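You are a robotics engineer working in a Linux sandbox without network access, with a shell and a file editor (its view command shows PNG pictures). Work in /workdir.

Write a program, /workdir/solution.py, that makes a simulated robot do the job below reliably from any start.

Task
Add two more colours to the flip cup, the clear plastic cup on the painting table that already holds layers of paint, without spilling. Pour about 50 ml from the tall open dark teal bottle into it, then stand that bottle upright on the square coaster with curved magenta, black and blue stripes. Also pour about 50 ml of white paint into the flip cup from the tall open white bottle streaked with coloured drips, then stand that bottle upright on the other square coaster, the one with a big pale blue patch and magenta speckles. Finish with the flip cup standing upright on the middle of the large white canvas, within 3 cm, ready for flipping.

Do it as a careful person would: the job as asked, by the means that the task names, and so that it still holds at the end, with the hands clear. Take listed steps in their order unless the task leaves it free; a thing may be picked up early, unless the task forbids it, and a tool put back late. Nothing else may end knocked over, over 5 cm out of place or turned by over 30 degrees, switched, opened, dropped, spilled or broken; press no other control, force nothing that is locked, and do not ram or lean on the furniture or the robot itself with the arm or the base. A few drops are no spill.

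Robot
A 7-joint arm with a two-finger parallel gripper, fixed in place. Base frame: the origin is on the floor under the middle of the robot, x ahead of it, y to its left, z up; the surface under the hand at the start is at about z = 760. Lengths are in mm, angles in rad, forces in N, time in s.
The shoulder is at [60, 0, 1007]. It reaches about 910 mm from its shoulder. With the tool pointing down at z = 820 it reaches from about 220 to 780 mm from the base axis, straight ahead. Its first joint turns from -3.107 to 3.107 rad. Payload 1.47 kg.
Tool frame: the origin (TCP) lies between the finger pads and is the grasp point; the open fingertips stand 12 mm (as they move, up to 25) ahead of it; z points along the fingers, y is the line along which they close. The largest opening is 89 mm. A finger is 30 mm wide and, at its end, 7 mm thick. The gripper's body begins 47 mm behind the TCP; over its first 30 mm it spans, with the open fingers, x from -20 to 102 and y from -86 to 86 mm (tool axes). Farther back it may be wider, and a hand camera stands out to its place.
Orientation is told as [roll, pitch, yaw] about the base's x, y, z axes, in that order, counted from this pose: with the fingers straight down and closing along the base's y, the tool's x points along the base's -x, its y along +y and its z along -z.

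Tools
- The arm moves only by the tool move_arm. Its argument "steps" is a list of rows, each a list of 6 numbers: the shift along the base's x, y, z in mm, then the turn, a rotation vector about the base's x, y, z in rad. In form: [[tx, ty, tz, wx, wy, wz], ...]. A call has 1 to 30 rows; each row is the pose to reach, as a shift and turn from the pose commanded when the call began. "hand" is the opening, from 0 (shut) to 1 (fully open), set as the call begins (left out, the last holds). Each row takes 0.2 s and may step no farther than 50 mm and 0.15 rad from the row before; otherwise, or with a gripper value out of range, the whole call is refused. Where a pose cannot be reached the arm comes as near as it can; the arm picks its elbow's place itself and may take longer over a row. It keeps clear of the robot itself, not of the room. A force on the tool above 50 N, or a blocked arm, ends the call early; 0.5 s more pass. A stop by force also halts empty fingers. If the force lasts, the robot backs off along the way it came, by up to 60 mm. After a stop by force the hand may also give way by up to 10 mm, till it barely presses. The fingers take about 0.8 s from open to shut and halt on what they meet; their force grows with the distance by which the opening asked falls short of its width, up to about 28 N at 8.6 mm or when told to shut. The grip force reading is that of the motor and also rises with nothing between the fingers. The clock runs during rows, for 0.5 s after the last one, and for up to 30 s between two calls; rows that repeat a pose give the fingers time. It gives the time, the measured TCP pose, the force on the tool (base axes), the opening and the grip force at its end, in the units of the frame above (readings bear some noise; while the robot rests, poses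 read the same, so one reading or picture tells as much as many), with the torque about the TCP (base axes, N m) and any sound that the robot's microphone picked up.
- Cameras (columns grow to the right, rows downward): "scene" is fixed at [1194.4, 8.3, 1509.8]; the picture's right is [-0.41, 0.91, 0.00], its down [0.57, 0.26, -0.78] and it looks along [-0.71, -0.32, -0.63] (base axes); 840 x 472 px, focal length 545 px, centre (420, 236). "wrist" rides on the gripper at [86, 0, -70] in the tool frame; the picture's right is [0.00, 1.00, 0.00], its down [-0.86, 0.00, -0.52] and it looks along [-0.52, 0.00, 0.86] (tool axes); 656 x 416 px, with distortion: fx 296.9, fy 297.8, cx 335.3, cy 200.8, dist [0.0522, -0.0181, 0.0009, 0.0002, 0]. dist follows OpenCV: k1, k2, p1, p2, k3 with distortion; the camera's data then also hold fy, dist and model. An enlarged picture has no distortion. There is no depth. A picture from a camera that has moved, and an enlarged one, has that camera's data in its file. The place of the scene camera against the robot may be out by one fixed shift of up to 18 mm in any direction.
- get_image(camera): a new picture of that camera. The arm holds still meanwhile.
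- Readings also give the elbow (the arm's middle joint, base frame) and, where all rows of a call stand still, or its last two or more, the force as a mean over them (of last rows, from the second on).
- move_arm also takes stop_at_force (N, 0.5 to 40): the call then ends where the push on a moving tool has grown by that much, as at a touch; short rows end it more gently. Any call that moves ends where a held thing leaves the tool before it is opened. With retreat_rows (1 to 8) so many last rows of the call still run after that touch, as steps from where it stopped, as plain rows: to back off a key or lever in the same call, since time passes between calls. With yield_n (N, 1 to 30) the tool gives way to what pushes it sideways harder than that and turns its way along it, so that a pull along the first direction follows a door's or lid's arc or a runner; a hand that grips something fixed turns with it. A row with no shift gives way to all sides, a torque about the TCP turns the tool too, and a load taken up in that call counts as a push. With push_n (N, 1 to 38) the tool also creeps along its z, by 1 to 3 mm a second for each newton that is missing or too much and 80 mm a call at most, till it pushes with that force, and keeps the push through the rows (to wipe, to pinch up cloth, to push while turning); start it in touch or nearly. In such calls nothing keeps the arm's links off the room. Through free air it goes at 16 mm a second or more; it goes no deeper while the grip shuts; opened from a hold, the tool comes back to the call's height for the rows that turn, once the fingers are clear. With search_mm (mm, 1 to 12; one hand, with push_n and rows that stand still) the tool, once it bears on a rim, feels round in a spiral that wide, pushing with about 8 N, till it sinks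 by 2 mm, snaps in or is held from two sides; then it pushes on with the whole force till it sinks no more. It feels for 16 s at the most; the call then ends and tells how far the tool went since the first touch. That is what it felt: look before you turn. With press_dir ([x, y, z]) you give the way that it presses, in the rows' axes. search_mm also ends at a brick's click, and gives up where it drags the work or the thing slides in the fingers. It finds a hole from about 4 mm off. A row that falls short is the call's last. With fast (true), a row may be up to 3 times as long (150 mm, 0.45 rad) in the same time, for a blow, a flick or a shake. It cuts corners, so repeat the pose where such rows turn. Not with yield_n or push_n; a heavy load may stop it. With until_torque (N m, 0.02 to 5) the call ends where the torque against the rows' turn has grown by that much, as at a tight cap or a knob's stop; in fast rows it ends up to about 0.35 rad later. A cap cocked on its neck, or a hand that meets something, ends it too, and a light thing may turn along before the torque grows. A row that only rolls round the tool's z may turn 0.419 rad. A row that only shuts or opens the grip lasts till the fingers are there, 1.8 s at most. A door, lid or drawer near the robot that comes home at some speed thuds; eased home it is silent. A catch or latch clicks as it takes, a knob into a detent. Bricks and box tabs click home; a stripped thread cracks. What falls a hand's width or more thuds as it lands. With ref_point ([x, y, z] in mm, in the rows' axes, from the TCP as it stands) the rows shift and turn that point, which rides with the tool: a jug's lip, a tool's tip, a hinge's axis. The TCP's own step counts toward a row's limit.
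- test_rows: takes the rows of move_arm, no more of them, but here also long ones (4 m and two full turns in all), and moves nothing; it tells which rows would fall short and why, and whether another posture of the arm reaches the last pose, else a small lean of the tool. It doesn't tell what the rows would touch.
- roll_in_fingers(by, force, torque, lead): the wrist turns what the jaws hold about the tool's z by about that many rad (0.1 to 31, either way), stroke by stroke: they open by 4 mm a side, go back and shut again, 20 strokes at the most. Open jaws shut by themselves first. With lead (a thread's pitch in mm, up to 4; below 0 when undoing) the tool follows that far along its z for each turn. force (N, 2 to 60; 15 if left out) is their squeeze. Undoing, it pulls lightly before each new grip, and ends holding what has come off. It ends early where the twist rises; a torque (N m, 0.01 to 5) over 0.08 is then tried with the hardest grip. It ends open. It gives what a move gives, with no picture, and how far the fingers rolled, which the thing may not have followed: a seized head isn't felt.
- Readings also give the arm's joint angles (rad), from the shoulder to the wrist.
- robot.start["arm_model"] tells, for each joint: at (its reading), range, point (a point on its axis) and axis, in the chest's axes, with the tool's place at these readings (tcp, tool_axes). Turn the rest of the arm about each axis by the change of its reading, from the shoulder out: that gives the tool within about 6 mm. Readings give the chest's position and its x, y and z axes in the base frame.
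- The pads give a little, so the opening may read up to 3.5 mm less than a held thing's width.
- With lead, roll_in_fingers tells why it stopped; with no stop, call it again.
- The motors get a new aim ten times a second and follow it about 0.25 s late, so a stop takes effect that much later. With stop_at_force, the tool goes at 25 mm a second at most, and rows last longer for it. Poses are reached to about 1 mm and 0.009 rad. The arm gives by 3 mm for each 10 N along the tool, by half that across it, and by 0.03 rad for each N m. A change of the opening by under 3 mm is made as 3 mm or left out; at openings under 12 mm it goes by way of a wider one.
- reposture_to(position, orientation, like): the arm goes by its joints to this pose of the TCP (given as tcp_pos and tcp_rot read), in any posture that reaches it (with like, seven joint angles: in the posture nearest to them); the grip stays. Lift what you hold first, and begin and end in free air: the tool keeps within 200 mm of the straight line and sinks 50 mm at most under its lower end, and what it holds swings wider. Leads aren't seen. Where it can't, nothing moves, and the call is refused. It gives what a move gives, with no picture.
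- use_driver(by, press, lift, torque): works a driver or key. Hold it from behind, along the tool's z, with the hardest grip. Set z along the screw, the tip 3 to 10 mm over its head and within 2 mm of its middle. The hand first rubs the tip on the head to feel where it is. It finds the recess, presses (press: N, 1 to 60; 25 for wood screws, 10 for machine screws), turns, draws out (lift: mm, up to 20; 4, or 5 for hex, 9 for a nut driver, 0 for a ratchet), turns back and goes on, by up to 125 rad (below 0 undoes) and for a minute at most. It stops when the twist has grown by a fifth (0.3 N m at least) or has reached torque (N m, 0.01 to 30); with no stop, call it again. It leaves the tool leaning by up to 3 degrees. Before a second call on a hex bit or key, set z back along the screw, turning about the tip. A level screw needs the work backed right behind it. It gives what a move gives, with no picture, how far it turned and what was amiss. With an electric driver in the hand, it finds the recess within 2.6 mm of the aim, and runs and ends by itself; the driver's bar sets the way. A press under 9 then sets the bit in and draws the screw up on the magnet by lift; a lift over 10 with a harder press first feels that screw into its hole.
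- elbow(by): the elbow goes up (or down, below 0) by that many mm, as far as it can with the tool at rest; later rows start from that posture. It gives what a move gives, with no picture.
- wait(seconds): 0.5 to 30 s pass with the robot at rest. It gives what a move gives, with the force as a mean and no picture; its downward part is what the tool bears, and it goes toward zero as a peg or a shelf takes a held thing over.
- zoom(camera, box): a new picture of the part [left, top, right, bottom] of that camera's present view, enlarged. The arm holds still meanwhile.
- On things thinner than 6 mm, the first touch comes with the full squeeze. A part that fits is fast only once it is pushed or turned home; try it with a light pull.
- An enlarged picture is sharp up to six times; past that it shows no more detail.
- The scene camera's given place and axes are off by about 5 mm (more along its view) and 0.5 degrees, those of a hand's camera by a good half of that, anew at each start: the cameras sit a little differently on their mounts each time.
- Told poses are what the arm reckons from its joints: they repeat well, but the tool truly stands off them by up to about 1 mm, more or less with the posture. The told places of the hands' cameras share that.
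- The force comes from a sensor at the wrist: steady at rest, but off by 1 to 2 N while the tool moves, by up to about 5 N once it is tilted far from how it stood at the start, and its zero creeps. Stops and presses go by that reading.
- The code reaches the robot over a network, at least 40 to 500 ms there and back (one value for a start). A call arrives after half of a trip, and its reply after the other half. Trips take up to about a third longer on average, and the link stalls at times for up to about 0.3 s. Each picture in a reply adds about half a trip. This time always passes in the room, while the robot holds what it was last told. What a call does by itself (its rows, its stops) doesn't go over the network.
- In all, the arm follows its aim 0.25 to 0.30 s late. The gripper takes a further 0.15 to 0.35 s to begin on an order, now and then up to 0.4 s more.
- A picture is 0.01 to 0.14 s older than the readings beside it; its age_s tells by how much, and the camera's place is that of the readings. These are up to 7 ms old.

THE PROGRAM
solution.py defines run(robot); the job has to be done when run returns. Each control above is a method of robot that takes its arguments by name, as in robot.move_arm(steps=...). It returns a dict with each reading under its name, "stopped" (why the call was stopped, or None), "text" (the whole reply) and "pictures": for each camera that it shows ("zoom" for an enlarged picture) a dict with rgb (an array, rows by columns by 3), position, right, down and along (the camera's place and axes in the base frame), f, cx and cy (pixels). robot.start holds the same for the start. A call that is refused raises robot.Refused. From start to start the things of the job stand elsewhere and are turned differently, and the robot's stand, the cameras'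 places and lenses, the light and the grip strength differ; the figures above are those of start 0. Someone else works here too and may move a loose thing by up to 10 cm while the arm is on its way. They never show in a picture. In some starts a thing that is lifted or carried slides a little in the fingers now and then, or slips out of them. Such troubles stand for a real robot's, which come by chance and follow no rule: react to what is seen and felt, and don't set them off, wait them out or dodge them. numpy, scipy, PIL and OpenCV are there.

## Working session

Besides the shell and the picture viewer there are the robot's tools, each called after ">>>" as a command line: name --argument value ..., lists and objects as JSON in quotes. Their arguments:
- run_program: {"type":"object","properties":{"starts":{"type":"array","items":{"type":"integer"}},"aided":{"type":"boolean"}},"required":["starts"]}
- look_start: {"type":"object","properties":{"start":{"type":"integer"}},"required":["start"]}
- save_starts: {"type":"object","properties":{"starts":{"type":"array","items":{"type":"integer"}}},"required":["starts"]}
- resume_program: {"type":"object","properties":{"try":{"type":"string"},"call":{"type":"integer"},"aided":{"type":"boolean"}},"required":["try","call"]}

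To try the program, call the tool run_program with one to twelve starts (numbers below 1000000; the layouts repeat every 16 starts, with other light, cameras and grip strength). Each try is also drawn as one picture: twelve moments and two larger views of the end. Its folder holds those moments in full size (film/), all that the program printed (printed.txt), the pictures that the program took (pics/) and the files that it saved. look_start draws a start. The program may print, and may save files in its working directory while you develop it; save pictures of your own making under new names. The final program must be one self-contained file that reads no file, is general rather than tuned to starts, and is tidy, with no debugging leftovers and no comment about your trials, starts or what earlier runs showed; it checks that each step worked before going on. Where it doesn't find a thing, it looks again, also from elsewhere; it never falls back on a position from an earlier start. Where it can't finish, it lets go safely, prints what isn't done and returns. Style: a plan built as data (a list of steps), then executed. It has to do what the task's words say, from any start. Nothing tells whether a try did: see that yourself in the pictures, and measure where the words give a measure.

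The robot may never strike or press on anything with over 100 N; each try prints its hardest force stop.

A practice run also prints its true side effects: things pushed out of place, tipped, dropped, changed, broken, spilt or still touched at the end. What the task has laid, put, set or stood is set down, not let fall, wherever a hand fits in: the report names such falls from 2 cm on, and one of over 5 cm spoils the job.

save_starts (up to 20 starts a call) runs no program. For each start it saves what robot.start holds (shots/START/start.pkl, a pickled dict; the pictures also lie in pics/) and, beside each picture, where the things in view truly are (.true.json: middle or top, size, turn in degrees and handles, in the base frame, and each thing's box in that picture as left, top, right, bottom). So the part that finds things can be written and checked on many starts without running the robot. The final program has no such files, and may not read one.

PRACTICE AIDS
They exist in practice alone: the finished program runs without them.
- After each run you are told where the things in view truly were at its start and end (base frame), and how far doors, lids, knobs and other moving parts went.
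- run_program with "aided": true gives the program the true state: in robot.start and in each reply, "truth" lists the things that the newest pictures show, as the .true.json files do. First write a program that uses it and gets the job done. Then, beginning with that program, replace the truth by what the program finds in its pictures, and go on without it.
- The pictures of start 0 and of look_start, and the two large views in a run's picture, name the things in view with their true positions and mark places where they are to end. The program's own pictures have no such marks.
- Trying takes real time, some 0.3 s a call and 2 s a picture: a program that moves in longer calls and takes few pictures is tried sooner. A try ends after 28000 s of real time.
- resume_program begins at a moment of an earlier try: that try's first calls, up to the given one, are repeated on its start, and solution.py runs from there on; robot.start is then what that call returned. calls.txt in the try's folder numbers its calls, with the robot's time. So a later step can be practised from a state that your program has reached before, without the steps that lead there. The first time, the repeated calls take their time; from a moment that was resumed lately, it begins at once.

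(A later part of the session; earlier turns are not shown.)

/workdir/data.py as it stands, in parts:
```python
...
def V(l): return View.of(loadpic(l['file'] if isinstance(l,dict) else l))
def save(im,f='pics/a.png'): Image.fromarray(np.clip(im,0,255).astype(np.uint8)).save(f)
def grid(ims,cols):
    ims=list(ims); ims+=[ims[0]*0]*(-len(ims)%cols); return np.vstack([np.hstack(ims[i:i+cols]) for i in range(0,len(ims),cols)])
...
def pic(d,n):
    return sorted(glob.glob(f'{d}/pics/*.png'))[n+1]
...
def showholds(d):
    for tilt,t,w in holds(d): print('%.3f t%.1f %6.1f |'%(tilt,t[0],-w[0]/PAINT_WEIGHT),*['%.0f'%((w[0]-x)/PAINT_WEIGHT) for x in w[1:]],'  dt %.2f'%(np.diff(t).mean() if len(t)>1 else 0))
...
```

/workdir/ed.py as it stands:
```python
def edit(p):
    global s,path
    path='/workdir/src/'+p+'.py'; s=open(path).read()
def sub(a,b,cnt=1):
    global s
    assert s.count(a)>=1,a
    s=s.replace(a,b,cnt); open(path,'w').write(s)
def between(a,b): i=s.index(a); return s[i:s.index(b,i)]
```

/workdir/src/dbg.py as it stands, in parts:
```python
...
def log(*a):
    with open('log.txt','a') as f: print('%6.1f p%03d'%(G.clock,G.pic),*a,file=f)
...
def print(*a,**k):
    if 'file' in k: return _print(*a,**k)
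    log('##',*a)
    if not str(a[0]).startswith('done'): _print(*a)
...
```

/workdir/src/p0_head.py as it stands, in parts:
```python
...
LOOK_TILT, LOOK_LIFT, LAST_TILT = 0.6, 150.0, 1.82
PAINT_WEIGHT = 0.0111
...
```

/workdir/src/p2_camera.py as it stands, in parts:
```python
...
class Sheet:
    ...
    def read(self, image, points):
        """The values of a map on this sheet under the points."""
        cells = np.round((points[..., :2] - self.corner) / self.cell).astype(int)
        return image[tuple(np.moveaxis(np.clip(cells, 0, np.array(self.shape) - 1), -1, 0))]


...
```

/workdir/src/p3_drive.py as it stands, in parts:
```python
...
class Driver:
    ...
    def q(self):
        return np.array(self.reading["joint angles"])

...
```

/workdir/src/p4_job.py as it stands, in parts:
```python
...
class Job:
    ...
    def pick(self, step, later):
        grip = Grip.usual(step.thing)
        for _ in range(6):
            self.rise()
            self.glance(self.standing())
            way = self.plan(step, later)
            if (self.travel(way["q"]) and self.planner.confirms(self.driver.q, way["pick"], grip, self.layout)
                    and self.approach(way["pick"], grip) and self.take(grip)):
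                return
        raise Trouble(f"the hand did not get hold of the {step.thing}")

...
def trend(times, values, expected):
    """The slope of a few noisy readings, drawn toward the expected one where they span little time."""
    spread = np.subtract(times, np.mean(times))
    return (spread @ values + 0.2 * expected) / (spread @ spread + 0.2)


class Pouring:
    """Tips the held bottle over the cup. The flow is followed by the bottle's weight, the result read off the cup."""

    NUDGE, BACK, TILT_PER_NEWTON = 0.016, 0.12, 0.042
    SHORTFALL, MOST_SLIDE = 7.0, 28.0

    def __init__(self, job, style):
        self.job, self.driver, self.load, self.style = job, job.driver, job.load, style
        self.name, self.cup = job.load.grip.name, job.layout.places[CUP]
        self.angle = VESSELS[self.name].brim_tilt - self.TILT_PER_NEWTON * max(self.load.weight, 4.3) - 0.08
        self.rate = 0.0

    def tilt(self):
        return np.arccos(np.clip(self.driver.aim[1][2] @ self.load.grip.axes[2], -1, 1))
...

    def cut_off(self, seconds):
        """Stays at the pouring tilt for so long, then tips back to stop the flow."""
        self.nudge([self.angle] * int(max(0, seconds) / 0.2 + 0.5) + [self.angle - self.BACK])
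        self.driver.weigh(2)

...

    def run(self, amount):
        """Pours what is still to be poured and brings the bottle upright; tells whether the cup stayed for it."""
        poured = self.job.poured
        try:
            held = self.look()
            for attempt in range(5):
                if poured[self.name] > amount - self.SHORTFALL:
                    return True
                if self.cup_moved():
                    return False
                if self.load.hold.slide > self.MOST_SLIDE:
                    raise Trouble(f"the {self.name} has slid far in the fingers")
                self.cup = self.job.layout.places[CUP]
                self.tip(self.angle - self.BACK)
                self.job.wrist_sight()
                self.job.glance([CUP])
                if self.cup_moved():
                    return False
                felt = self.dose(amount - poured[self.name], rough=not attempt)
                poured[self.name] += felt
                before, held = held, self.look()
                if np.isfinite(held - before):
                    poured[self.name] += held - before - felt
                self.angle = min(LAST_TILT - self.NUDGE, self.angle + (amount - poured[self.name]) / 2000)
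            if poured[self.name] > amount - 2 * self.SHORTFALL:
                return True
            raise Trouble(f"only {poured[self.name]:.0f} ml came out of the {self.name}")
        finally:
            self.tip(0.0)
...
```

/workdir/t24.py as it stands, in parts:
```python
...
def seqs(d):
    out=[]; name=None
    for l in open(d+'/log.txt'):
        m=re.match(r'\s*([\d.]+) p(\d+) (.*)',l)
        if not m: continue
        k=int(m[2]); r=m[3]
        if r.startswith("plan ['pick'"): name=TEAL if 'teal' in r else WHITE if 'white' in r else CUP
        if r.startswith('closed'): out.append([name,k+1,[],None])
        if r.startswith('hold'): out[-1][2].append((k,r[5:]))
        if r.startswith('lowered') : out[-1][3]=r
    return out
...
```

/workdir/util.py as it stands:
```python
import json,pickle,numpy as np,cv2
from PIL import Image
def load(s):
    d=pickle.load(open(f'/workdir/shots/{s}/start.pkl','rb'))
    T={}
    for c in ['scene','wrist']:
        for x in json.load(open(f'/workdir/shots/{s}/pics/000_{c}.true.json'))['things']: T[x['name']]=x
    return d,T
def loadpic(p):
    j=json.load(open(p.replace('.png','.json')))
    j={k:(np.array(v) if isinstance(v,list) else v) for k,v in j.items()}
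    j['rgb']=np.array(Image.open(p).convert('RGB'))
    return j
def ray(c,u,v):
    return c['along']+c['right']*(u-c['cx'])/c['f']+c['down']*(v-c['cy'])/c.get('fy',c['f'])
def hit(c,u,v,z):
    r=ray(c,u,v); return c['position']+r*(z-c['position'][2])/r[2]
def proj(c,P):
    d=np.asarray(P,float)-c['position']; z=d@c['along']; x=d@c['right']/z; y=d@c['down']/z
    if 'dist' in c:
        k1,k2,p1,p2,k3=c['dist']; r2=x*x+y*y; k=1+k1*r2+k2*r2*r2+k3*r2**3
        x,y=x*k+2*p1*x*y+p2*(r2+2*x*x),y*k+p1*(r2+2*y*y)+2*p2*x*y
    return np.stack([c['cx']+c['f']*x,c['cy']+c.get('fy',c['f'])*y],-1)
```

```bash
cd /workdir; python - <<'E'
exec(open('data.py').read())
for d in sorted(glob.glob('runs/014_*')):
    print(d); print(''.join(l[12:] for l in open(d+'/log.txt') if 'DOSE' in l or 'LEVEL' in l).replace('cup [','[')); showholds(d)
E
```

```text
runs/014_start56
LEVEL teal  214.0 score 0.74 [ 610.   -107.15  760.  ]
DOSE teal  wanted 50.0 felt 42.3 tilt 1.559 rate 9.0 weight 5.19
LEVEL teal  256.7 score 0.76 [ 609.85 -107.5   760.  ]
DOSE teal  wanted 7.3 felt 7.3 tilt 1.563 rate 9.0 weight 5.19
LEVEL teal  259.9 score 0.75 [ 610.1 -107.5  760. ]
LEVEL white 259.5 score 0.66 [ 609.95 -107.6   760.  ]
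DOSE white wanted 50.0 felt 39.1 tilt 1.671 rate 6.4 weight 4.05
LEVEL white 301.3 score 0.52 [ 609.9  -107.45  760.  ]
DOSE white wanted 8.2 felt 8.2 tilt 1.675 rate 6.4 weight 4.05
LEVEL white 303.7 score 0.58 [ 609.75 -107.55  760.  ]

1.447 t181.8 -401.8 | 0 0   dt 1.40
1.463 t187.1 -405.4 | 1 0   dt 1.40
1.479 t192.4 -409.0 | 0 -1   dt 1.40
1.495 t197.9 -410.8 | -3 -4   dt 1.40
1.511 t203.2 -404.5 | -1 -2   dt 1.40
1.527 t208.4 -408.1 | 0 2   dt 1.40
1.543 t213.8 -397.3 | 0 -1   dt 1.35
1.559 t219.0 -391.0 | 15   dt 1.40
1.439 t224.6 -370.3 |   dt 0.00
1.443 t245.6 -355.0 |   dt 0.00
1.559 t381.8 -321.6 | -2 -2   dt 1.40
1.575 t387.1 -318.9 | 3 4 5   dt 1.37
1.591 t393.7 -320.7 | -1 3   dt 1.40
1.607 t399.0 -317.1 | -1 -1   dt 1.35
1.623 t404.3 -310.8 | -2 -3   dt 1.50
1.639 t409.8 -320.7 | 1 2   dt 1.40
1.655 t415.1 -308.1 | 1 -1   dt 1.40
1.671 t420.3 -305.4 | 10 19   dt 1.40
1.551 t427.1 -282.0 |   dt 0.00
1.555 t448.5 -262.2 |   dt 0.00
runs/014_start57
LEVEL teal  212.8 score 0.66 [270.17 745.54 760.  ]
DOSE teal  wanted 50.0 felt 41.9 tilt 1.518 rate 8.6 weight 4.64
LEVEL teal  216.2 score 0.63 [270.32 745.24 760.  ]
DOSE teal  wanted 46.6 felt 48.3 tilt 1.573 rate 3.2 weight 4.64
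LEVEL teal  255.4 score 0.62 [270.77 745.04 760.  ]
DOSE teal  wanted 7.4 felt 7.4 tilt 1.577 rate 3.2 weight 4.64
LEVEL teal  259.0 score 0.63 [270.42 745.64 760.  ]
LEVEL white 255.8 score 0.69 [270.17 745.54 760.  ]
DOSE white wanted 50.0 felt 34.7 tilt 1.611 rate 2.9 weight 4.59
LEVEL white 290.2 score 0.64 [270.27 745.44 760.  ]
DOSE white wanted 15.6 felt 15.6 tilt 1.635 rate 2.8 weight 4.59
LEVEL white 306.1 score 0.72 [270.27 745.19 760.  ]

1.470 t237.5 -254.1 | 0 0 0   dt 1.07
1.486 t242.6 -258.6 | 0 2 2   dt 1.07
1.502 t247.7 -227.9 | -1 0 0   dt 1.03
1.518 t252.7 -246.8 | 13   dt 1.10
1.398 t258.1 -232.4 |   dt 0.00
1.541 t276.3 -230.6 | 0 2 3   dt 1.07
1.557 t282.1 -243.2 | 2 5 5 7 9 10 12 13 15 15 17 18   dt 1.07
1.573 t296.8 -211.7 | 4 7   dt 1.05
1.453 t302.2 -212.6 |   dt 0.00
1.457 t321.8 -203.6 |   dt 0.00
1.547 t431.2 -267.6 | -1 -1 1   dt 1.07
1.563 t436.3 -264.0 | -3 -3 -1   dt 1.07
1.579 t441.4 -252.3 | 1 2 4   dt 1.03
1.595 t446.4 -249.5 | 3 4 5 6 9 11 10 13 12   dt 1.07
1.611 t457.9 -236.0 | 2 5 10   dt 1.10
1.491 t464.6 -208.1 |   dt 0.00
1.619 t480.8 -227.0 | 2 3 2   dt 1.07
1.635 t485.9 -221.6 | 4   dt 1.00
1.515 t491.1 -226.1 |   dt 0.00
runs/014_start58
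LEVEL teal  212.8 score 0.59 [199.88 530.3  760.  ]
DOSE teal  wanted 50.0 felt 32.6 tilt 1.526 rate 3.4 weight 5.22
LEVEL teal  236.1 score 0.56 [199.98 530.2  760.  ]
DOSE teal  wanted 26.6 felt 26.6 tilt 1.539 rate 4.6 weight 5.22
LEVEL teal  257.2 score 0.56 [200.13 530.45 760.  ]
LEVEL white 258.1 score 0.61 [200.13 530.55 760.  ]
DOSE white wanted 50.0 felt 42.4 tilt 1.668 rate 9.2 weight 4.39
LEVEL white 298.9 score 0.51 [200.03 530.25 760.  ]
DOSE white wanted 9.2 felt 9.2 tilt 1.672 rate 9.2 weight 4.39
LEVEL white 307.1 score 0.48 [200.03 530.5  760.  ]

1.446 t143.2 -433.3 | 1 0   dt 1.10
1.462 t147.4 -450.5 | 0 -3 -5   dt 1.10
1.478 t152.7 -458.6 | 0 0   dt 1.20
1.494 t157.1 -436.0 | 5 8 7 10 11   dt 1.10
1.510 t164.6 -448.6 | 2 4 5 5   dt 1.10
1.526 t171.0 -434.2 | 5   dt 1.10
1.406 t175.6 -420.7 |   dt 0.00
1.539 t191.9 -417.1 | 5 11   dt 1.15
1.419 t198.4 -402.7 |   dt 0.00
1.556 t306.7 -352.3 | -2 -1 2   dt 1.10
1.572 t312.0 -344.1 | -2 -1 -1   dt 1.10
1.588 t317.3 -370.3 | 3 3 2   dt 1.10
1.604 t322.5 -372.1 | 0 -2   dt 1.15
1.620 t326.7 -376.6 | 1 3   dt 1.15
1.636 t331.1 -374.8 | -1 0 0   dt 1.10
1.652 t336.4 -391.9 | -1 0   dt 1.10
1.668 t340.5 -379.3 | 14   dt 1.10
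1.548 t345.9 -309.0 |   dt 0.00
1.552 t364.1 -315.3 |   dt 0.00
runs/014_start59
LEVEL teal  210.6 score 0.66 [299.04 562.93 760.  ]
DOSE teal  wanted 50.0 felt 32.5 tilt 1.549 rate 1.7 weight 4.67
LEVEL teal  237.5 score 0.69 [299.04 563.03 760.  ]
DOSE teal  wanted 23.2 felt 23.2 tilt 1.560 rate 2.2 weight 4.67
LEVEL teal  257.6 score 0.69 [299.14 562.68 760.  ]
LEVEL white 260.4 score 0.67 [298.64 562.83 760.  ]
DOSE white wanted 50.0 felt 52.9 tilt 1.650 rate 12.1 weight 4.80
LEVEL white 305.2 score 0.50 [298.29 563.08 760.  ]

1.469 t412.8 -279.3 | 0 -1   dt 1.40
1.485 t418.1 -268.5 | 1 2   dt 1.40
1.501 t423.3 -285.6 | 1 2   dt 1.40
1.517 t428.6 -266.7 | 1 2   dt 1.40
1.533 t433.8 -273.0 | 3 5 6 7   dt 1.40
1.549 t441.9 -261.3 | 2 5 7 9   dt 1.38
1.429 t452.4 -254.1 |   dt 0.00
1.560 t471.8 -272.1 | 5 6 10 14   dt 1.38
1.440 t482.3 -209.0 |   dt 0.00
1.538 t620.7 -499.1 | 1 -1   dt 1.40
1.554 t626.0 -496.4 | 0 2   dt 1.40
1.570 t631.2 -470.3 | -2 -4   dt 1.40
1.586 t636.5 -469.4 | 2 3   dt 1.35
1.602 t641.7 -480.2 | 4 3   dt 1.40
1.618 t647.0 -497.3 | -1 -3   dt 1.35
1.634 t652.2 -498.2 | -1 -4   dt 1.35
1.650 t657.4 -483.8 | 21   dt 1.40
1.530 t662.8 -461.3 |   dt 0.00
runs/014_start60
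LEVEL teal  215.3 score 0.65 [199.89 529.21 760.  ]
DOSE teal  wanted 50.0 felt 32.5 tilt 1.564 rate 2.4 weight 4.11
LEVEL teal  248.2 score 0.66 [199.79 529.61 760.  ]
DOSE teal  wanted 17.2 felt 17.2 tilt 1.589 rate 2.1 weight 4.11
LEVEL teal  267.7 score 0.61 [199.79 529.61 760.  ]
LEVEL white 268.2 score 0.62 [200.29 528.21 760.  ]
DOSE white wanted 50.0 felt 34.0 tilt 1.624 rate 2.0 weight 6.95
LEVEL white 302.7 score 0.59 [199.89 527.76 760.  ]
DOSE white wanted 15.5 felt 15.5 tilt 1.632 rate 3.6 weight 6.95
LEVEL white 301.3 score 0.62 [199.99 527.76 760.  ]
DOSE white wanted 16.9 felt 16.9 tilt 1.640 rate 3.4 weight 6.95
LEVEL white 315.4 score 0.56 [199.59 527.76 760.  ]

1.484 t159.8 -407.2 | -1 -1 -3   dt 1.10
1.500 t165.0 -423.4 | -2 -2 -2   dt 1.10
1.516 t170.2 -414.4 | 1 -1   dt 1.10
1.532 t174.3 -407.2 | -2 -3 -1   dt 1.10
1.548 t179.5 -413.5 | 1 3 3   dt 1.10
1.564 t184.7 -388.3 | 1 5 8 10 14 11 15 17 21 22   dt 1.10
1.444 t200.1 -351.4 |   dt 0.00
1.573 t216.1 -402.7 | 1 2 4   dt 1.07
1.589 t221.3 -378.4 | 2 5   dt 1.05
1.469 t227.8 -373.9 |   dt 0.00
1.448 t340.3 -432.4 | 2 3 3   dt 1.10
1.464 t345.5 -406.3 | 0 1 2   dt 1.10
1.480 t350.7 -393.7 | 0 0 -1   dt 1.10
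1.496 t355.9 -407.2 | 0 -1   dt 1.10
1.512 t360.0 -435.1 | -1 -1 0   dt 1.10
1.528 t365.2 -427.9 | 1 -1 -2   dt 1.10
1.544 t370.5 -418.0 | 1 2 2   dt 1.07
1.560 t375.7 -440.5 | 2 1 1   dt 1.07
1.576 t380.9 -419.8 | -1 0   dt 1.10
1.592 t385.0 -418.9 | 0 1 1   dt 1.10
1.608 t390.2 -434.2 | 0 -1 -1   dt 1.10
1.624 t395.4 -479.3 | 3 6 10 14 15 18 20 21 23 25 29   dt 1.10
1.504 t410.9 -387.4 |   dt 0.00
1.632 t426.9 -400.9 | 5   dt 1.10
1.512 t431.8 -384.7 |   dt 0.00
1.640 t448.1 -382.0 | 4   dt 1.10
1.520 t453.8 -392.8 |   dt 0.00
runs/014_start61
LEVEL teal  211.5 score 0.67 [269.53 539.21 760.  ]
DOSE teal  wanted 50.0 felt 72.5 tilt 1.644 rate 16.0 weight 4.11
LEVEL teal  277.5 score 0.73 [269.68 538.96 760.  ]
LEVEL white 281.2 score 0.66 [270.28 538.96 760.  ]
DOSE white wanted 50.0 felt 42.4 tilt 1.650 rate 9.2 weight 4.80
LEVEL white 320.9 score 0.61 [270.03 538.86 760.  ]
DOSE white wanted 10.4 felt 10.4 tilt 1.656 rate 9.2 weight 4.80
LEVEL white 332.3 score 0.56 [269.88 538.76 760.  ]

1.484 t254.6 -336.9 | 0 -1   dt 1.15
1.500 t259.0 -358.6 | -2 -2   dt 1.15
1.516 t263.4 -345.9 | 2 2   dt 1.15
1.532 t267.8 -347.7 | 2 4 5 7 8 6   dt 1.18
1.548 t276.9 -338.7 | 0 0   dt 1.20
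1.564 t281.4 -336.0 | 2 2   dt 1.15
1.580 t285.8 -322.5 | -5 -4   dt 1.15
1.596 t290.2 -349.5 | 2 -1   dt 1.15
1.612 t294.6 -342.3 | 1 2   dt 1.20
1.628 t299.1 -334.2 | -1 2   dt 1.15
1.644 t303.5 -317.1 | 24   dt 1.20
1.524 t308.3 -266.7 |   dt 0.00
1.538 t423.9 -372.1 | 2 2   dt 1.20
1.554 t428.4 -357.7 | -1 -5   dt 1.15
1.570 t432.8 -374.8 | 0 -4   dt 1.15
1.586 t437.2 -371.2 | 2 1   dt 1.20
1.602 t441.7 -352.3 | 0 3   dt 1.15
1.618 t446.1 -342.3 | -2 -1   dt 1.15
1.634 t450.5 -379.3 | -1 -3   dt 1.20
1.650 t454.9 -365.8 | 14   dt 1.20
1.530 t460.7 -306.3 |   dt 0.00
1.536 t480.9 -317.1 |   dt 0.00
runs/014_start62
LEVEL teal  209.8 score 0.72 [278.17 644.56 760.  ]
DOSE teal  wanted 50.0 felt 37.0 tilt 1.566 rate 2.6 weight 4.65
LEVEL teal  262.2 score 0.72 [278.52 644.06 760.  ]
LEVEL white 259.5 score 0.71 [278.67 644.66 760.  ]
DOSE white wanted 50.0 felt 55.3 tilt 1.663 rate 12.5 weight 4.49
LEVEL white 325.8 score 0.58 [278.67 644.41 760.  ]

1.470 t173.8 -451.4 | -2 0   dt 1.25
1.486 t178.7 -441.4 | -2 -4   dt 1.25
1.502 t183.5 -452.3 | 3 1   dt 1.25
1.518 t188.3 -444.1 | -3 -4   dt 1.25
1.534 t193.1 -438.7 | 3 6 8 8 12 15 12   dt 1.27
1.550 t204.3 -433.3 | 1 5 7 5 10 11   dt 1.27
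1.566 t214.2 -411.7 | 4   dt 1.20
1.446 t219.2 -392.8 |   dt 0.00
1.551 t342.7 -411.7 | 2 2   dt 1.25
1.567 t347.5 -412.6 | -1 -2   dt 1.30
1.583 t352.4 -426.1 | -1 4 5 9 11 13 14 14   dt 1.26
1.599 t364.8 -409.0 | -1 -4   dt 1.25
1.615 t369.6 -421.6 | 0 -4   dt 1.25
1.631 t374.4 -423.4 | 3 6 5 8 7   dt 1.28
1.647 t383.1 -410.8 | -3 -5   dt 1.25
1.663 t388.0 -397.3 | 21   dt 1.30
1.543 t393.2 -370.3 |   dt 0.00
runs/014_start63
LEVEL teal  215.3 score 0.56 [237.82 541.71 760.  ]
DOSE teal  wanted 50.0 felt 32.5 tilt 1.580 rate 2.0 weight 4.25
LEVEL teal  256.3 score 0.59 [237.92 541.86 760.  ]
DOSE teal  wanted 9.0 felt 9.4 tilt 1.585 rate 1.5 weight 4.25
LEVEL teal  273.8 score 0.49 [237.92 541.36 760.  ]
LEVEL white 271.9 score 0.65 [238.02 541.86 760.  ]
DOSE white wanted 50.0 felt 40.0 tilt 1.671 rate 7.0 weight 3.56
LEVEL white 292.2 score 0.65 [238.17 541.61 760.  ]
DOSE white wanted 29.7 felt 29.7 tilt 1.686 rate 4.9 weight 3.56
LEVEL white 318.9 score 0.56 [237.97 541.71 760.  ]

1.484 t156.8 -370.3 | 1 -1   dt 1.15
1.500 t161.0 -381.1 | 1 -2 0   dt 1.10
1.516 t166.3 -381.1 | -2 -1 -5   dt 1.10
1.532 t171.6 -374.8 | -2 3   dt 1.10
1.548 t175.7 -375.7 | 1 -1   dt 1.10
1.564 t179.9 -377.5 | 3 6 10 14 14 14 17 19 20 23 23 22   dt 1.11
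1.580 t195.2 -347.7 | 3   dt 1.10
1.460 t199.7 -329.7 |   dt 0.00
1.585 t216.0 -327.0 | -1 2 5   dt 1.10
1.465 t222.8 -314.4 |   dt 0.00
1.559 t328.5 -303.6 | 0 3 4   dt 1.10
1.575 t333.8 -307.2 | -1 -2 1   dt 1.10
1.591 t339.1 -296.4 | -1 -1 2   dt 1.10
1.607 t344.3 -291.0 | 2 0 -3   dt 1.10
1.623 t349.7 -295.5 | 1 5 3   dt 1.10
1.639 t355.1 -296.4 | -1 -1 3   dt 1.10
1.655 t360.4 -297.3 | 2 -1   dt 1.15
1.671 t364.7 -296.4 | 11   dt 1.20
1.551 t369.9 -286.5 |   dt 0.00
1.686 t386.6 -264.0 | 5 11   dt 1.15
1.566 t392.9 -243.2 |   dt 0.00
```

```bash
cd /workdir; cp -r src src_014; python - <<'E'
exec(open('ed.py').read())
edit('p4_job')
sub('''    NUDGE, BACK, TILT_PER_NEWTON = 0.016, 0.12, 0.042
    SHORTFALL, MOST_SLIDE = 7.0, 28.0
''','''    NUDGE, BACK, TILT_PER_NEWTON = 0.018, 0.16, 0.042
    SHORTFALL, MOST_SLIDE = 5.0, 28.0
''')
old=between('    def cut_off(self, seconds):','    def run(self, amount):')
sub(old,'''    def swing_in(self):
        """Tilts that rock the bottle back and on to the pouring tilt: thick paint clings till it is stirred."""
        back = self.angle - self.BACK
        return [(self.tilt() + back) / 2, *np.linspace(back, self.angle, 6)]

    def cut_off(self, seconds):
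        """Tilts that keep the flow up for so long and then stop it."""
        return [self.angle] * int(max(0, seconds) / 0.2 + 0.5) + [self.angle - 0.75 * self.BACK, self.angle - self.BACK]

    def dose(self, wanted):
        """Tips the bottle on in small steps till paint runs, and back as it has lost the wanted amount; gives that loss.

        The force reading jumps whenever the arm moves, so only its change at rest counts, and the rate of flow
        stands in for the time between.
        """
        if wanted < 3.5 * self.rate:
            self.nudge(self.swing_in() + self.cut_off(wanted / self.rate - 0.2))
            return wanted
        lost = 0.0
        while self.angle < LAST_TILT:
            self.nudge(self.swing_in())
            times, amounts, before, since = [], [], self.rate, self.driver.clock - 0.6
            while len(times) < 3 or times[-1] - times[0] < 2.2 or self.rate > 1.2:
                period = -self.driver.clock
                amounts.append(-self.driver.weigh(0.5) / PAINT_WEIGHT)
                times.append(self.driver.clock)
                period += times[-1]
                span = int(4 / period) + 2
                first, self.rate = (trend(times[part], amounts[part], before) for part in (slice(span), slice(-span, None)))
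                now = lost + first * (times[0] - since) + amounts[-1] - amounts[0] + self.rate * (period + 0.15)
                spare = (wanted - now) / max(self.rate, 1)
                if spare < period:
                    self.nudge(self.cut_off(spare))
                    return now + self.rate * max(0, spare)
            lost = now if now > 8 else max(0, now - 2)
            self.angle += self.NUDGE
        return lost

''')
sub('''for attempt in range(5):
                if poured''','''for _ in range(6):
                if poured''')
sub('''                felt = self.dose(amount - poured[self.name], rough=not attempt)
                poured[self.name] += felt
''','''                wanted = amount - poured[self.name]
                felt = self.dose(wanted if wanted < 30 else wanted - 20)
                poured[self.name] += felt
                self.driver.weigh(2)
''')
E
cat > t19.py <<'E'
exec(open('data.py').read())
exec(open('src/p3_drive.py').read()); exec(open('src/p4_job.py').read())
rng=np.random.default_rng(1)
class D:
    def __init__(s,S,k,onset,trip): s.S,s.k,s.on,s.trip=S,k,onset,trip; s.clock=0; s.out=0; s.t=s.a=onset-0.2; s.off=0; s.tr=0; s.q=[s.t]*3
    def run(s,T):
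        n=max(1,int(T/0.05+.5)); m=0
        for _ in range(n):
            s.q.append(s.t); s.a+=(s.q.pop(0)-s.a)*0.35
            ex=max(0,s.S*(s.a-s.on)-s.out); s.out+=s.k*ex**1.5*T/n; s.tr*=np.exp(-T/n/4); m+=(s.out+s.tr)/n
        s.clock+=T; return m
    def net(s): s.run(0.15+s.trip/2*(1+rng.exponential(0.3)))
    def weigh(s,T): s.net(); m=s.run(T); s.net(); return -(m+s.off+rng.normal(0,1.3))*PAINT_WEIGHT
    def nudge(s,ts):
        s.net(); s.run(0.3); e=rng.normal(0,0.003)
        for t in ts: s.t=t+e; s.run(0.2)
        s.run(0.5); s.net(); s.off=rng.normal(0,12); s.tr=rng.normal(0,3)*(1+2*(rng.random()<.15))
class PP(Pouring):
    def __init__(s,d): s.driver=d
    def tilt(s): return s.driver.t
    def nudge(s,t): s.driver.nudge(t)
def trial(N,S,k,cut=20,lim=30,div=2000,lo=0.02,hi=0.1):
    PP.NUDGE=N; one,fin,n,T=[],[],[],[]
    for i in range(200):
        d=D(S,k,1.5,rng.uniform(0.04,0.5)); p=PP(d); p.angle=1.5-rng.uniform(lo,hi); p.rate=0; c=0; got=0; e0=rng.normal(0,1.5)
        while got<50-p.SHORTFALL and c<6:
            d.t=d.a=p.angle-p.BACK; d.q=[d.t]*3; w=50-got; f=p.dose(w if w<lim else w-cut); d.t=p.angle-p.BACK; d.run(2); got=d.out+rng.normal(0,1.5)+e0; c+=1; p.angle+=(50-got)/div
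            if c==1: one.append(d.out)
        fin.append(d.out); n.append(c); T.append(d.clock+20*c)
    print(N,S,k,'first %.1f+-%.1f final %.1f+-%.1f min %.0f max %.0f doses %.2f max %d T %.0f'%(np.mean(one),np.std(one),np.mean(fin),np.std(fin),min(fin),max(fin),np.mean(n),max(n),np.mean(T)))
if __name__=='__main__':
  for N in (0.014,0.018,0.024):
    for S,k in ((2500,0.004),(1300,0.013),(1200,0.03),(700,0.03)): trial(N,S,k)
  trial(0.018,1300,0.013,lo=-0.06,hi=-0.02)
E
time python t19.py
```

```text
0.014 2500 0.004 first 28.5+-11.2 final 49.7+-4.0 min 40 max 66 doses 2.39 max 5 T 123
0.014 1300 0.013 first 28.5+-11.9 final 50.5+-6.0 min 41 max 80 doses 2.58 max 5 T 132
0.014 1200 0.03 first 28.1+-11.7 final 50.5+-5.8 min 40 max 73 doses 2.69 max 6 T 132
0.014 700 0.03 first 28.4+-14.5 final 51.8+-8.1 min 42 max 88 doses 2.73 max 6 T 151
0.018 2500 0.004 first 28.6+-9.6 final 50.0+-4.8 min 41 max 71 doses 2.32 max 5 T 111
0.018 1300 0.013 first 28.3+-10.9 final 51.3+-6.5 min 41 max 82 doses 2.52 max 6 T 121
0.018 1200 0.03 first 30.0+-10.8 final 50.7+-6.9 min 40 max 78 doses 2.46 max 5 T 116
0.018 700 0.03 first 30.0+-12.6 final 50.8+-6.0 min 40 max 74 doses 2.57 max 6 T 133
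0.024 2500 0.004 first 29.6+-8.5 final 50.3+-4.2 min 42 max 66 doses 2.29 max 5 T 102
0.024 1300 0.013 first 29.9+-9.3 final 50.4+-5.5 min 41 max 73 doses 2.48 max 5 T 110
0.024 1200 0.03 first 30.7+-11.4 final 51.3+-7.3 min 41 max 92 doses 2.49 max 6 T 106
0.024 700 0.03 first 29.5+-11.9 final 51.7+-6.8 min 41 max 81 doses 2.55 max 6 T 121
0.018 1300 0.013 first 30.2+-7.3 final 50.0+-5.8 min 40 max 74 doses 2.46 max 5 T 80
real	0m19.096s
user	0m19.181s
sys	0m0.096s
```

```bash
cd /workdir; python - <<'E'
exec(open('data.py').read())
ims=[]
for d in sorted(glob.glob('runs/014_*')):
    ks=[int(l.split()[1][1:]) for l in open(d+'/log.txt') if 'DOSE' in l]
    k=ks[-1]
    for kk in (k-1,k):
        im=V(pic(d,kk)).image; ims.append(cv2.resize(im,(492,312),interpolation=cv2.INTER_AREA))
save(grid(ims,4),'pics/f4.png')
E
```

```text
(no output)
```

View /workdir/pics/f4.png

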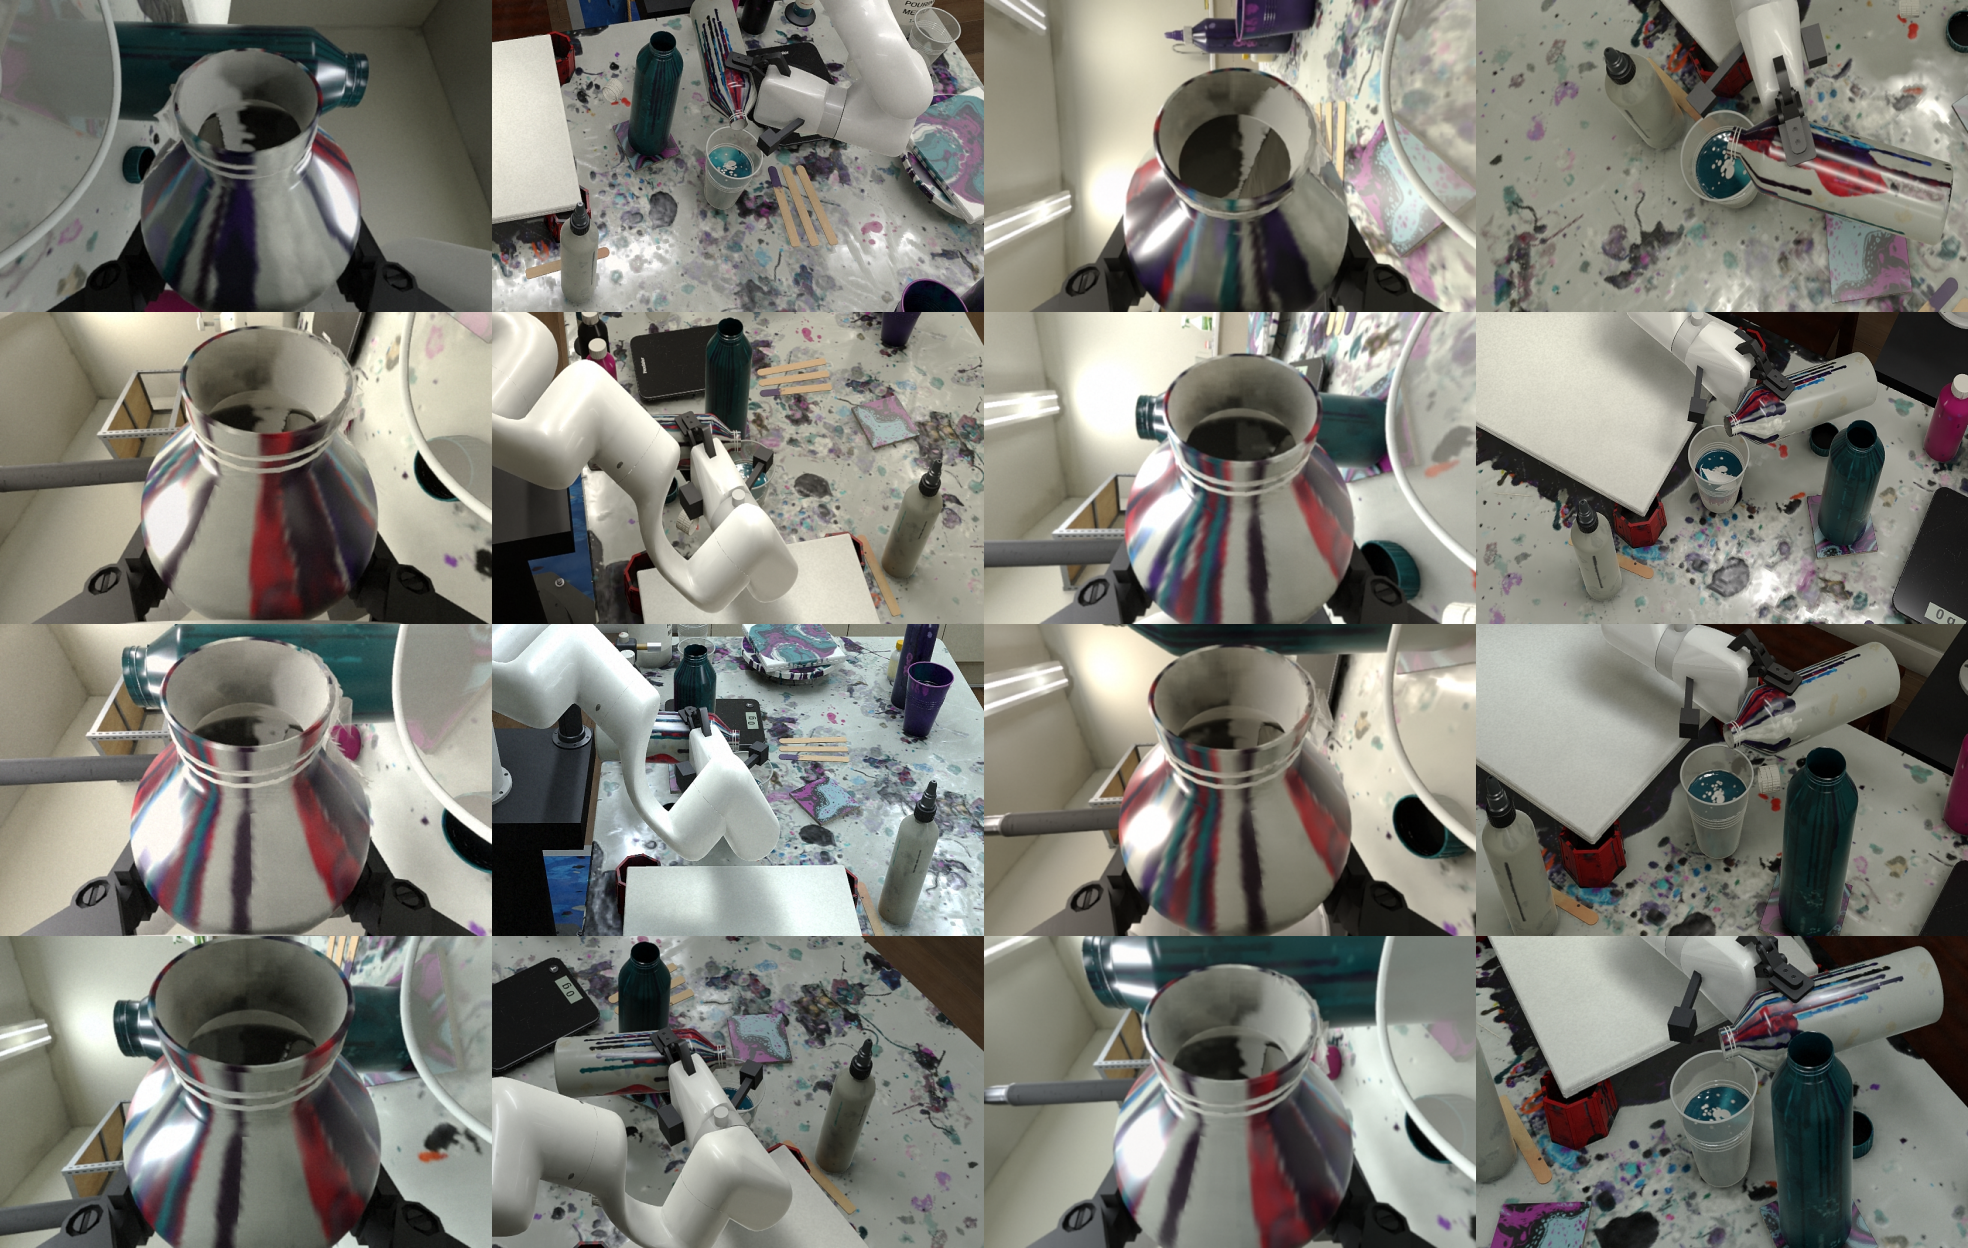

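```bash
cd /workdir; python - <<'E'
exec(open('data.py').read())
import re
E=[]
for d in sorted(glob.glob('runs/01[34]_*')):
    if not os.path.exists(d+'/weights.json'): continue
    W=[w for w in json.load(open(d+'/weights.json')) if w[1]==3]
    L=[(float(l.split()[0]),l.split()[3],float(l.split()[4])) for l in open(d+'/log.txt') if 'LEVEL' in l]
    out=[]
    for n in ('teal','white'):
        rows=[(v,min(W,key=lambda w:abs(w[0]-t)),t) for t,m,v in L if m==n]
        rows=[(v,w[2]) for v,w,t in rows if abs(w[0]-t)<5]
        out.append(' '.join('%.0f/%.0f'%(v-rows[0][0],(rows[0][1]-w)/PAINT_WEIGHT) for v,w in rows[1:]))
    print(d[-2:],out)
E
```

```text
48 ['32/22 41/51 54/75', '42/48']
49 ['44/9', '29/9']
50 ['37/45', '']
51 ['35/21 32/38 48/50', '']
52 ['21/48 51/70', '']
53 ['37/41 47/43', 'nan/28']
54 ['7/23 51/68', '41/67']
55 ['27/16 42/32 48/56', '36/26']
56 ['43/32 46/48', '42/23']
57 ['3/-11 43/26 46/40', '34/4']
58 ['23/34 44/59', '41/6']
59 ['27/35 47/38', '']
60 ['33/34 52/52', '34/8 33/41']
61 ['66/40', '40/48']
62 ['52/32', '']
63 ['41/26 58/32', '20/18']
```

```bash
cd /workdir; cat > t25.py <<'E'
import numpy as np
rng=np.random.default_rng(0)
def trial(first=9,small=16,share=0.7,short=4,gain=20,bias=0,sig=0.018,F=1400,S=2000,N=4000,lowrate=1.5,p=None):
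    fin,ns=[],[]
    for i in range(N):
        pw=rng.uniform(1.5,2.4); k=F*0.06**2/0.06**pw*np.exp(rng.normal(0,.25)); St=rng.uniform(1400,2400); on=bias+rng.normal(0,sig); dt=rng.normal(0,.25)
        out=0; brim=0; e0=rng.normal(0,1.6); got=0; n=0
        while got<50-short and n<9:
            w=50-got; aim=first if n==0 else w if w<small else min(24,share*w)
            rate=max(lowrate,aim/4.6); sec=round(aim/rate/.2)*.2; ang=brim+np.sqrt(rate/F)+aim/2/S; a=ang+rng.normal(0,.004)
            for _ in range(10): out+=k*max(0,a-on-out/St)**pw*max(0,sec+dt)/10
            new=out*(1+0*rng.normal(0,.02))+rng.normal(0,1.6)+e0; g=new-got; got=new; n+=1
            brim+=g/S+min(1,aim/gain+.0)*(np.sqrt(rate/F)-np.sqrt(max(0,g)/sec/F)) if n>1 else g/S+(np.sqrt(rate/F)-np.sqrt(max(0,g)/sec/F))
        fin.append(out); ns.append(n)
    fin=np.array(fin); print(dict(first=first,small=small,share=share,short=short,gain=gain,bias=bias,low=lowrate),'%.1f+-%.1f'%(fin.mean(),fin.std()),np.percentile(fin,[.1,1,99,99.9]).round(0),'>60: %.3f'%(fin>60).mean(),'n %.2f max %d'%(np.mean(ns),max(ns)))
trial(); trial(gain=1); trial(gain=12); trial(small=12); trial(small=20); trial(share=.6); trial(share=.6,small=12); trial(first=13); trial(lowrate=2.5); trial(short=5); trial(short=3); trial(bias=-.03); trial(bias=.04); trial(bias=.1)
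E
python t25.py
```

```text
{'first': 9, 'small': 16, 'share': 0.7, 'short': 4, 'gain': 20, 'bias': 0, 'low': 1.5} 50.2+-3.5 [41. 43. 60. 64.] >60: 0.009 n 3.40 max 6
{'first': 9, 'small': 16, 'share': 0.7, 'short': 4, 'gain': 1, 'bias': 0, 'low': 1.5} 50.9+-4.1 [42. 43. 63. 72.] >60: 0.025 n 3.40 max 5
{'first': 9, 'small': 16, 'share': 0.7, 'short': 4, 'gain': 12, 'bias': 0, 'low': 1.5} 50.6+-3.7 [41. 43. 61. 66.] >60: 0.015 n 3.41 max 6
{'first': 9, 'small': 12, 'share': 0.7, 'short': 4, 'gain': 20, 'bias': 0, 'low': 1.5} 50.0+-3.4 [41. 43. 59. 62.] >60: 0.005 n 3.49 max 6
{'first': 9, 'small': 20, 'share': 0.7, 'short': 4, 'gain': 20, 'bias': 0, 'low': 1.5} 50.6+-3.5 [42. 43. 60. 63.] >60: 0.007 n 3.30 max 6
{'first': 9, 'small': 16, 'share': 0.6, 'short': 4, 'gain': 20, 'bias': 0, 'low': 1.5} 50.3+-3.5 [41. 43. 59. 65.] >60: 0.005 n 3.59 max 6
{'first': 9, 'small': 12, 'share': 0.6, 'short': 4, 'gain': 20, 'bias': 0, 'low': 1.5} 49.9+-3.2 [41. 43. 58. 62.] >60: 0.003 n 3.74 max 6
{'first': 13, 'small': 16, 'share': 0.7, 'short': 4, 'gain': 20, 'bias': 0, 'low': 1.5} 50.4+-3.6 [42. 43. 60. 67.] >60: 0.011 n 3.23 max 6
{'first': 9, 'small': 16, 'share': 0.7, 'short': 4, 'gain': 20, 'bias': 0, 'low': 2.5} 50.1+-3.3 [41. 43. 59. 65.] >60: 0.006 n 3.40 max 5
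{'first': 9, 'small': 16, 'share': 0.7, 'short': 5, 'gain': 20, 'bias': 0, 'low': 1.5} 49.9+-3.8 [40. 42. 60. 66.] >60: 0.009 n 3.29 max 5
{'first': 9, 'small': 16, 'share': 0.7, 'short': 3, 'gain': 20, 'bias': 0, 'low': 1.5} 50.7+-3.2 [42. 44. 59. 64.] >60: 0.007 n 3.53 max 6
{'first': 9, 'small': 16, 'share': 0.7, 'short': 4, 'gain': 20, 'bias': -0.03, 'low': 1.5} 51.5+-4.9 [41. 43. 67. 92.] >60: 0.042 n 2.55 max 5
{'first': 9, 'small': 16, 'share': 0.7, 'short': 4, 'gain': 20, 'bias': 0.04, 'low': 1.5} 50.2+-3.4 [41. 43. 59. 62.] >60: 0.004 n 4.20 max 6
{'first': 9, 'small': 16, 'share': 0.7, 'short': 4, 'gain': 20, 'bias': 0.1, 'low': 1.5} 50.3+-3.4 [41. 43. 59. 65.] >60: 0.006 n 5.38 max 9
```

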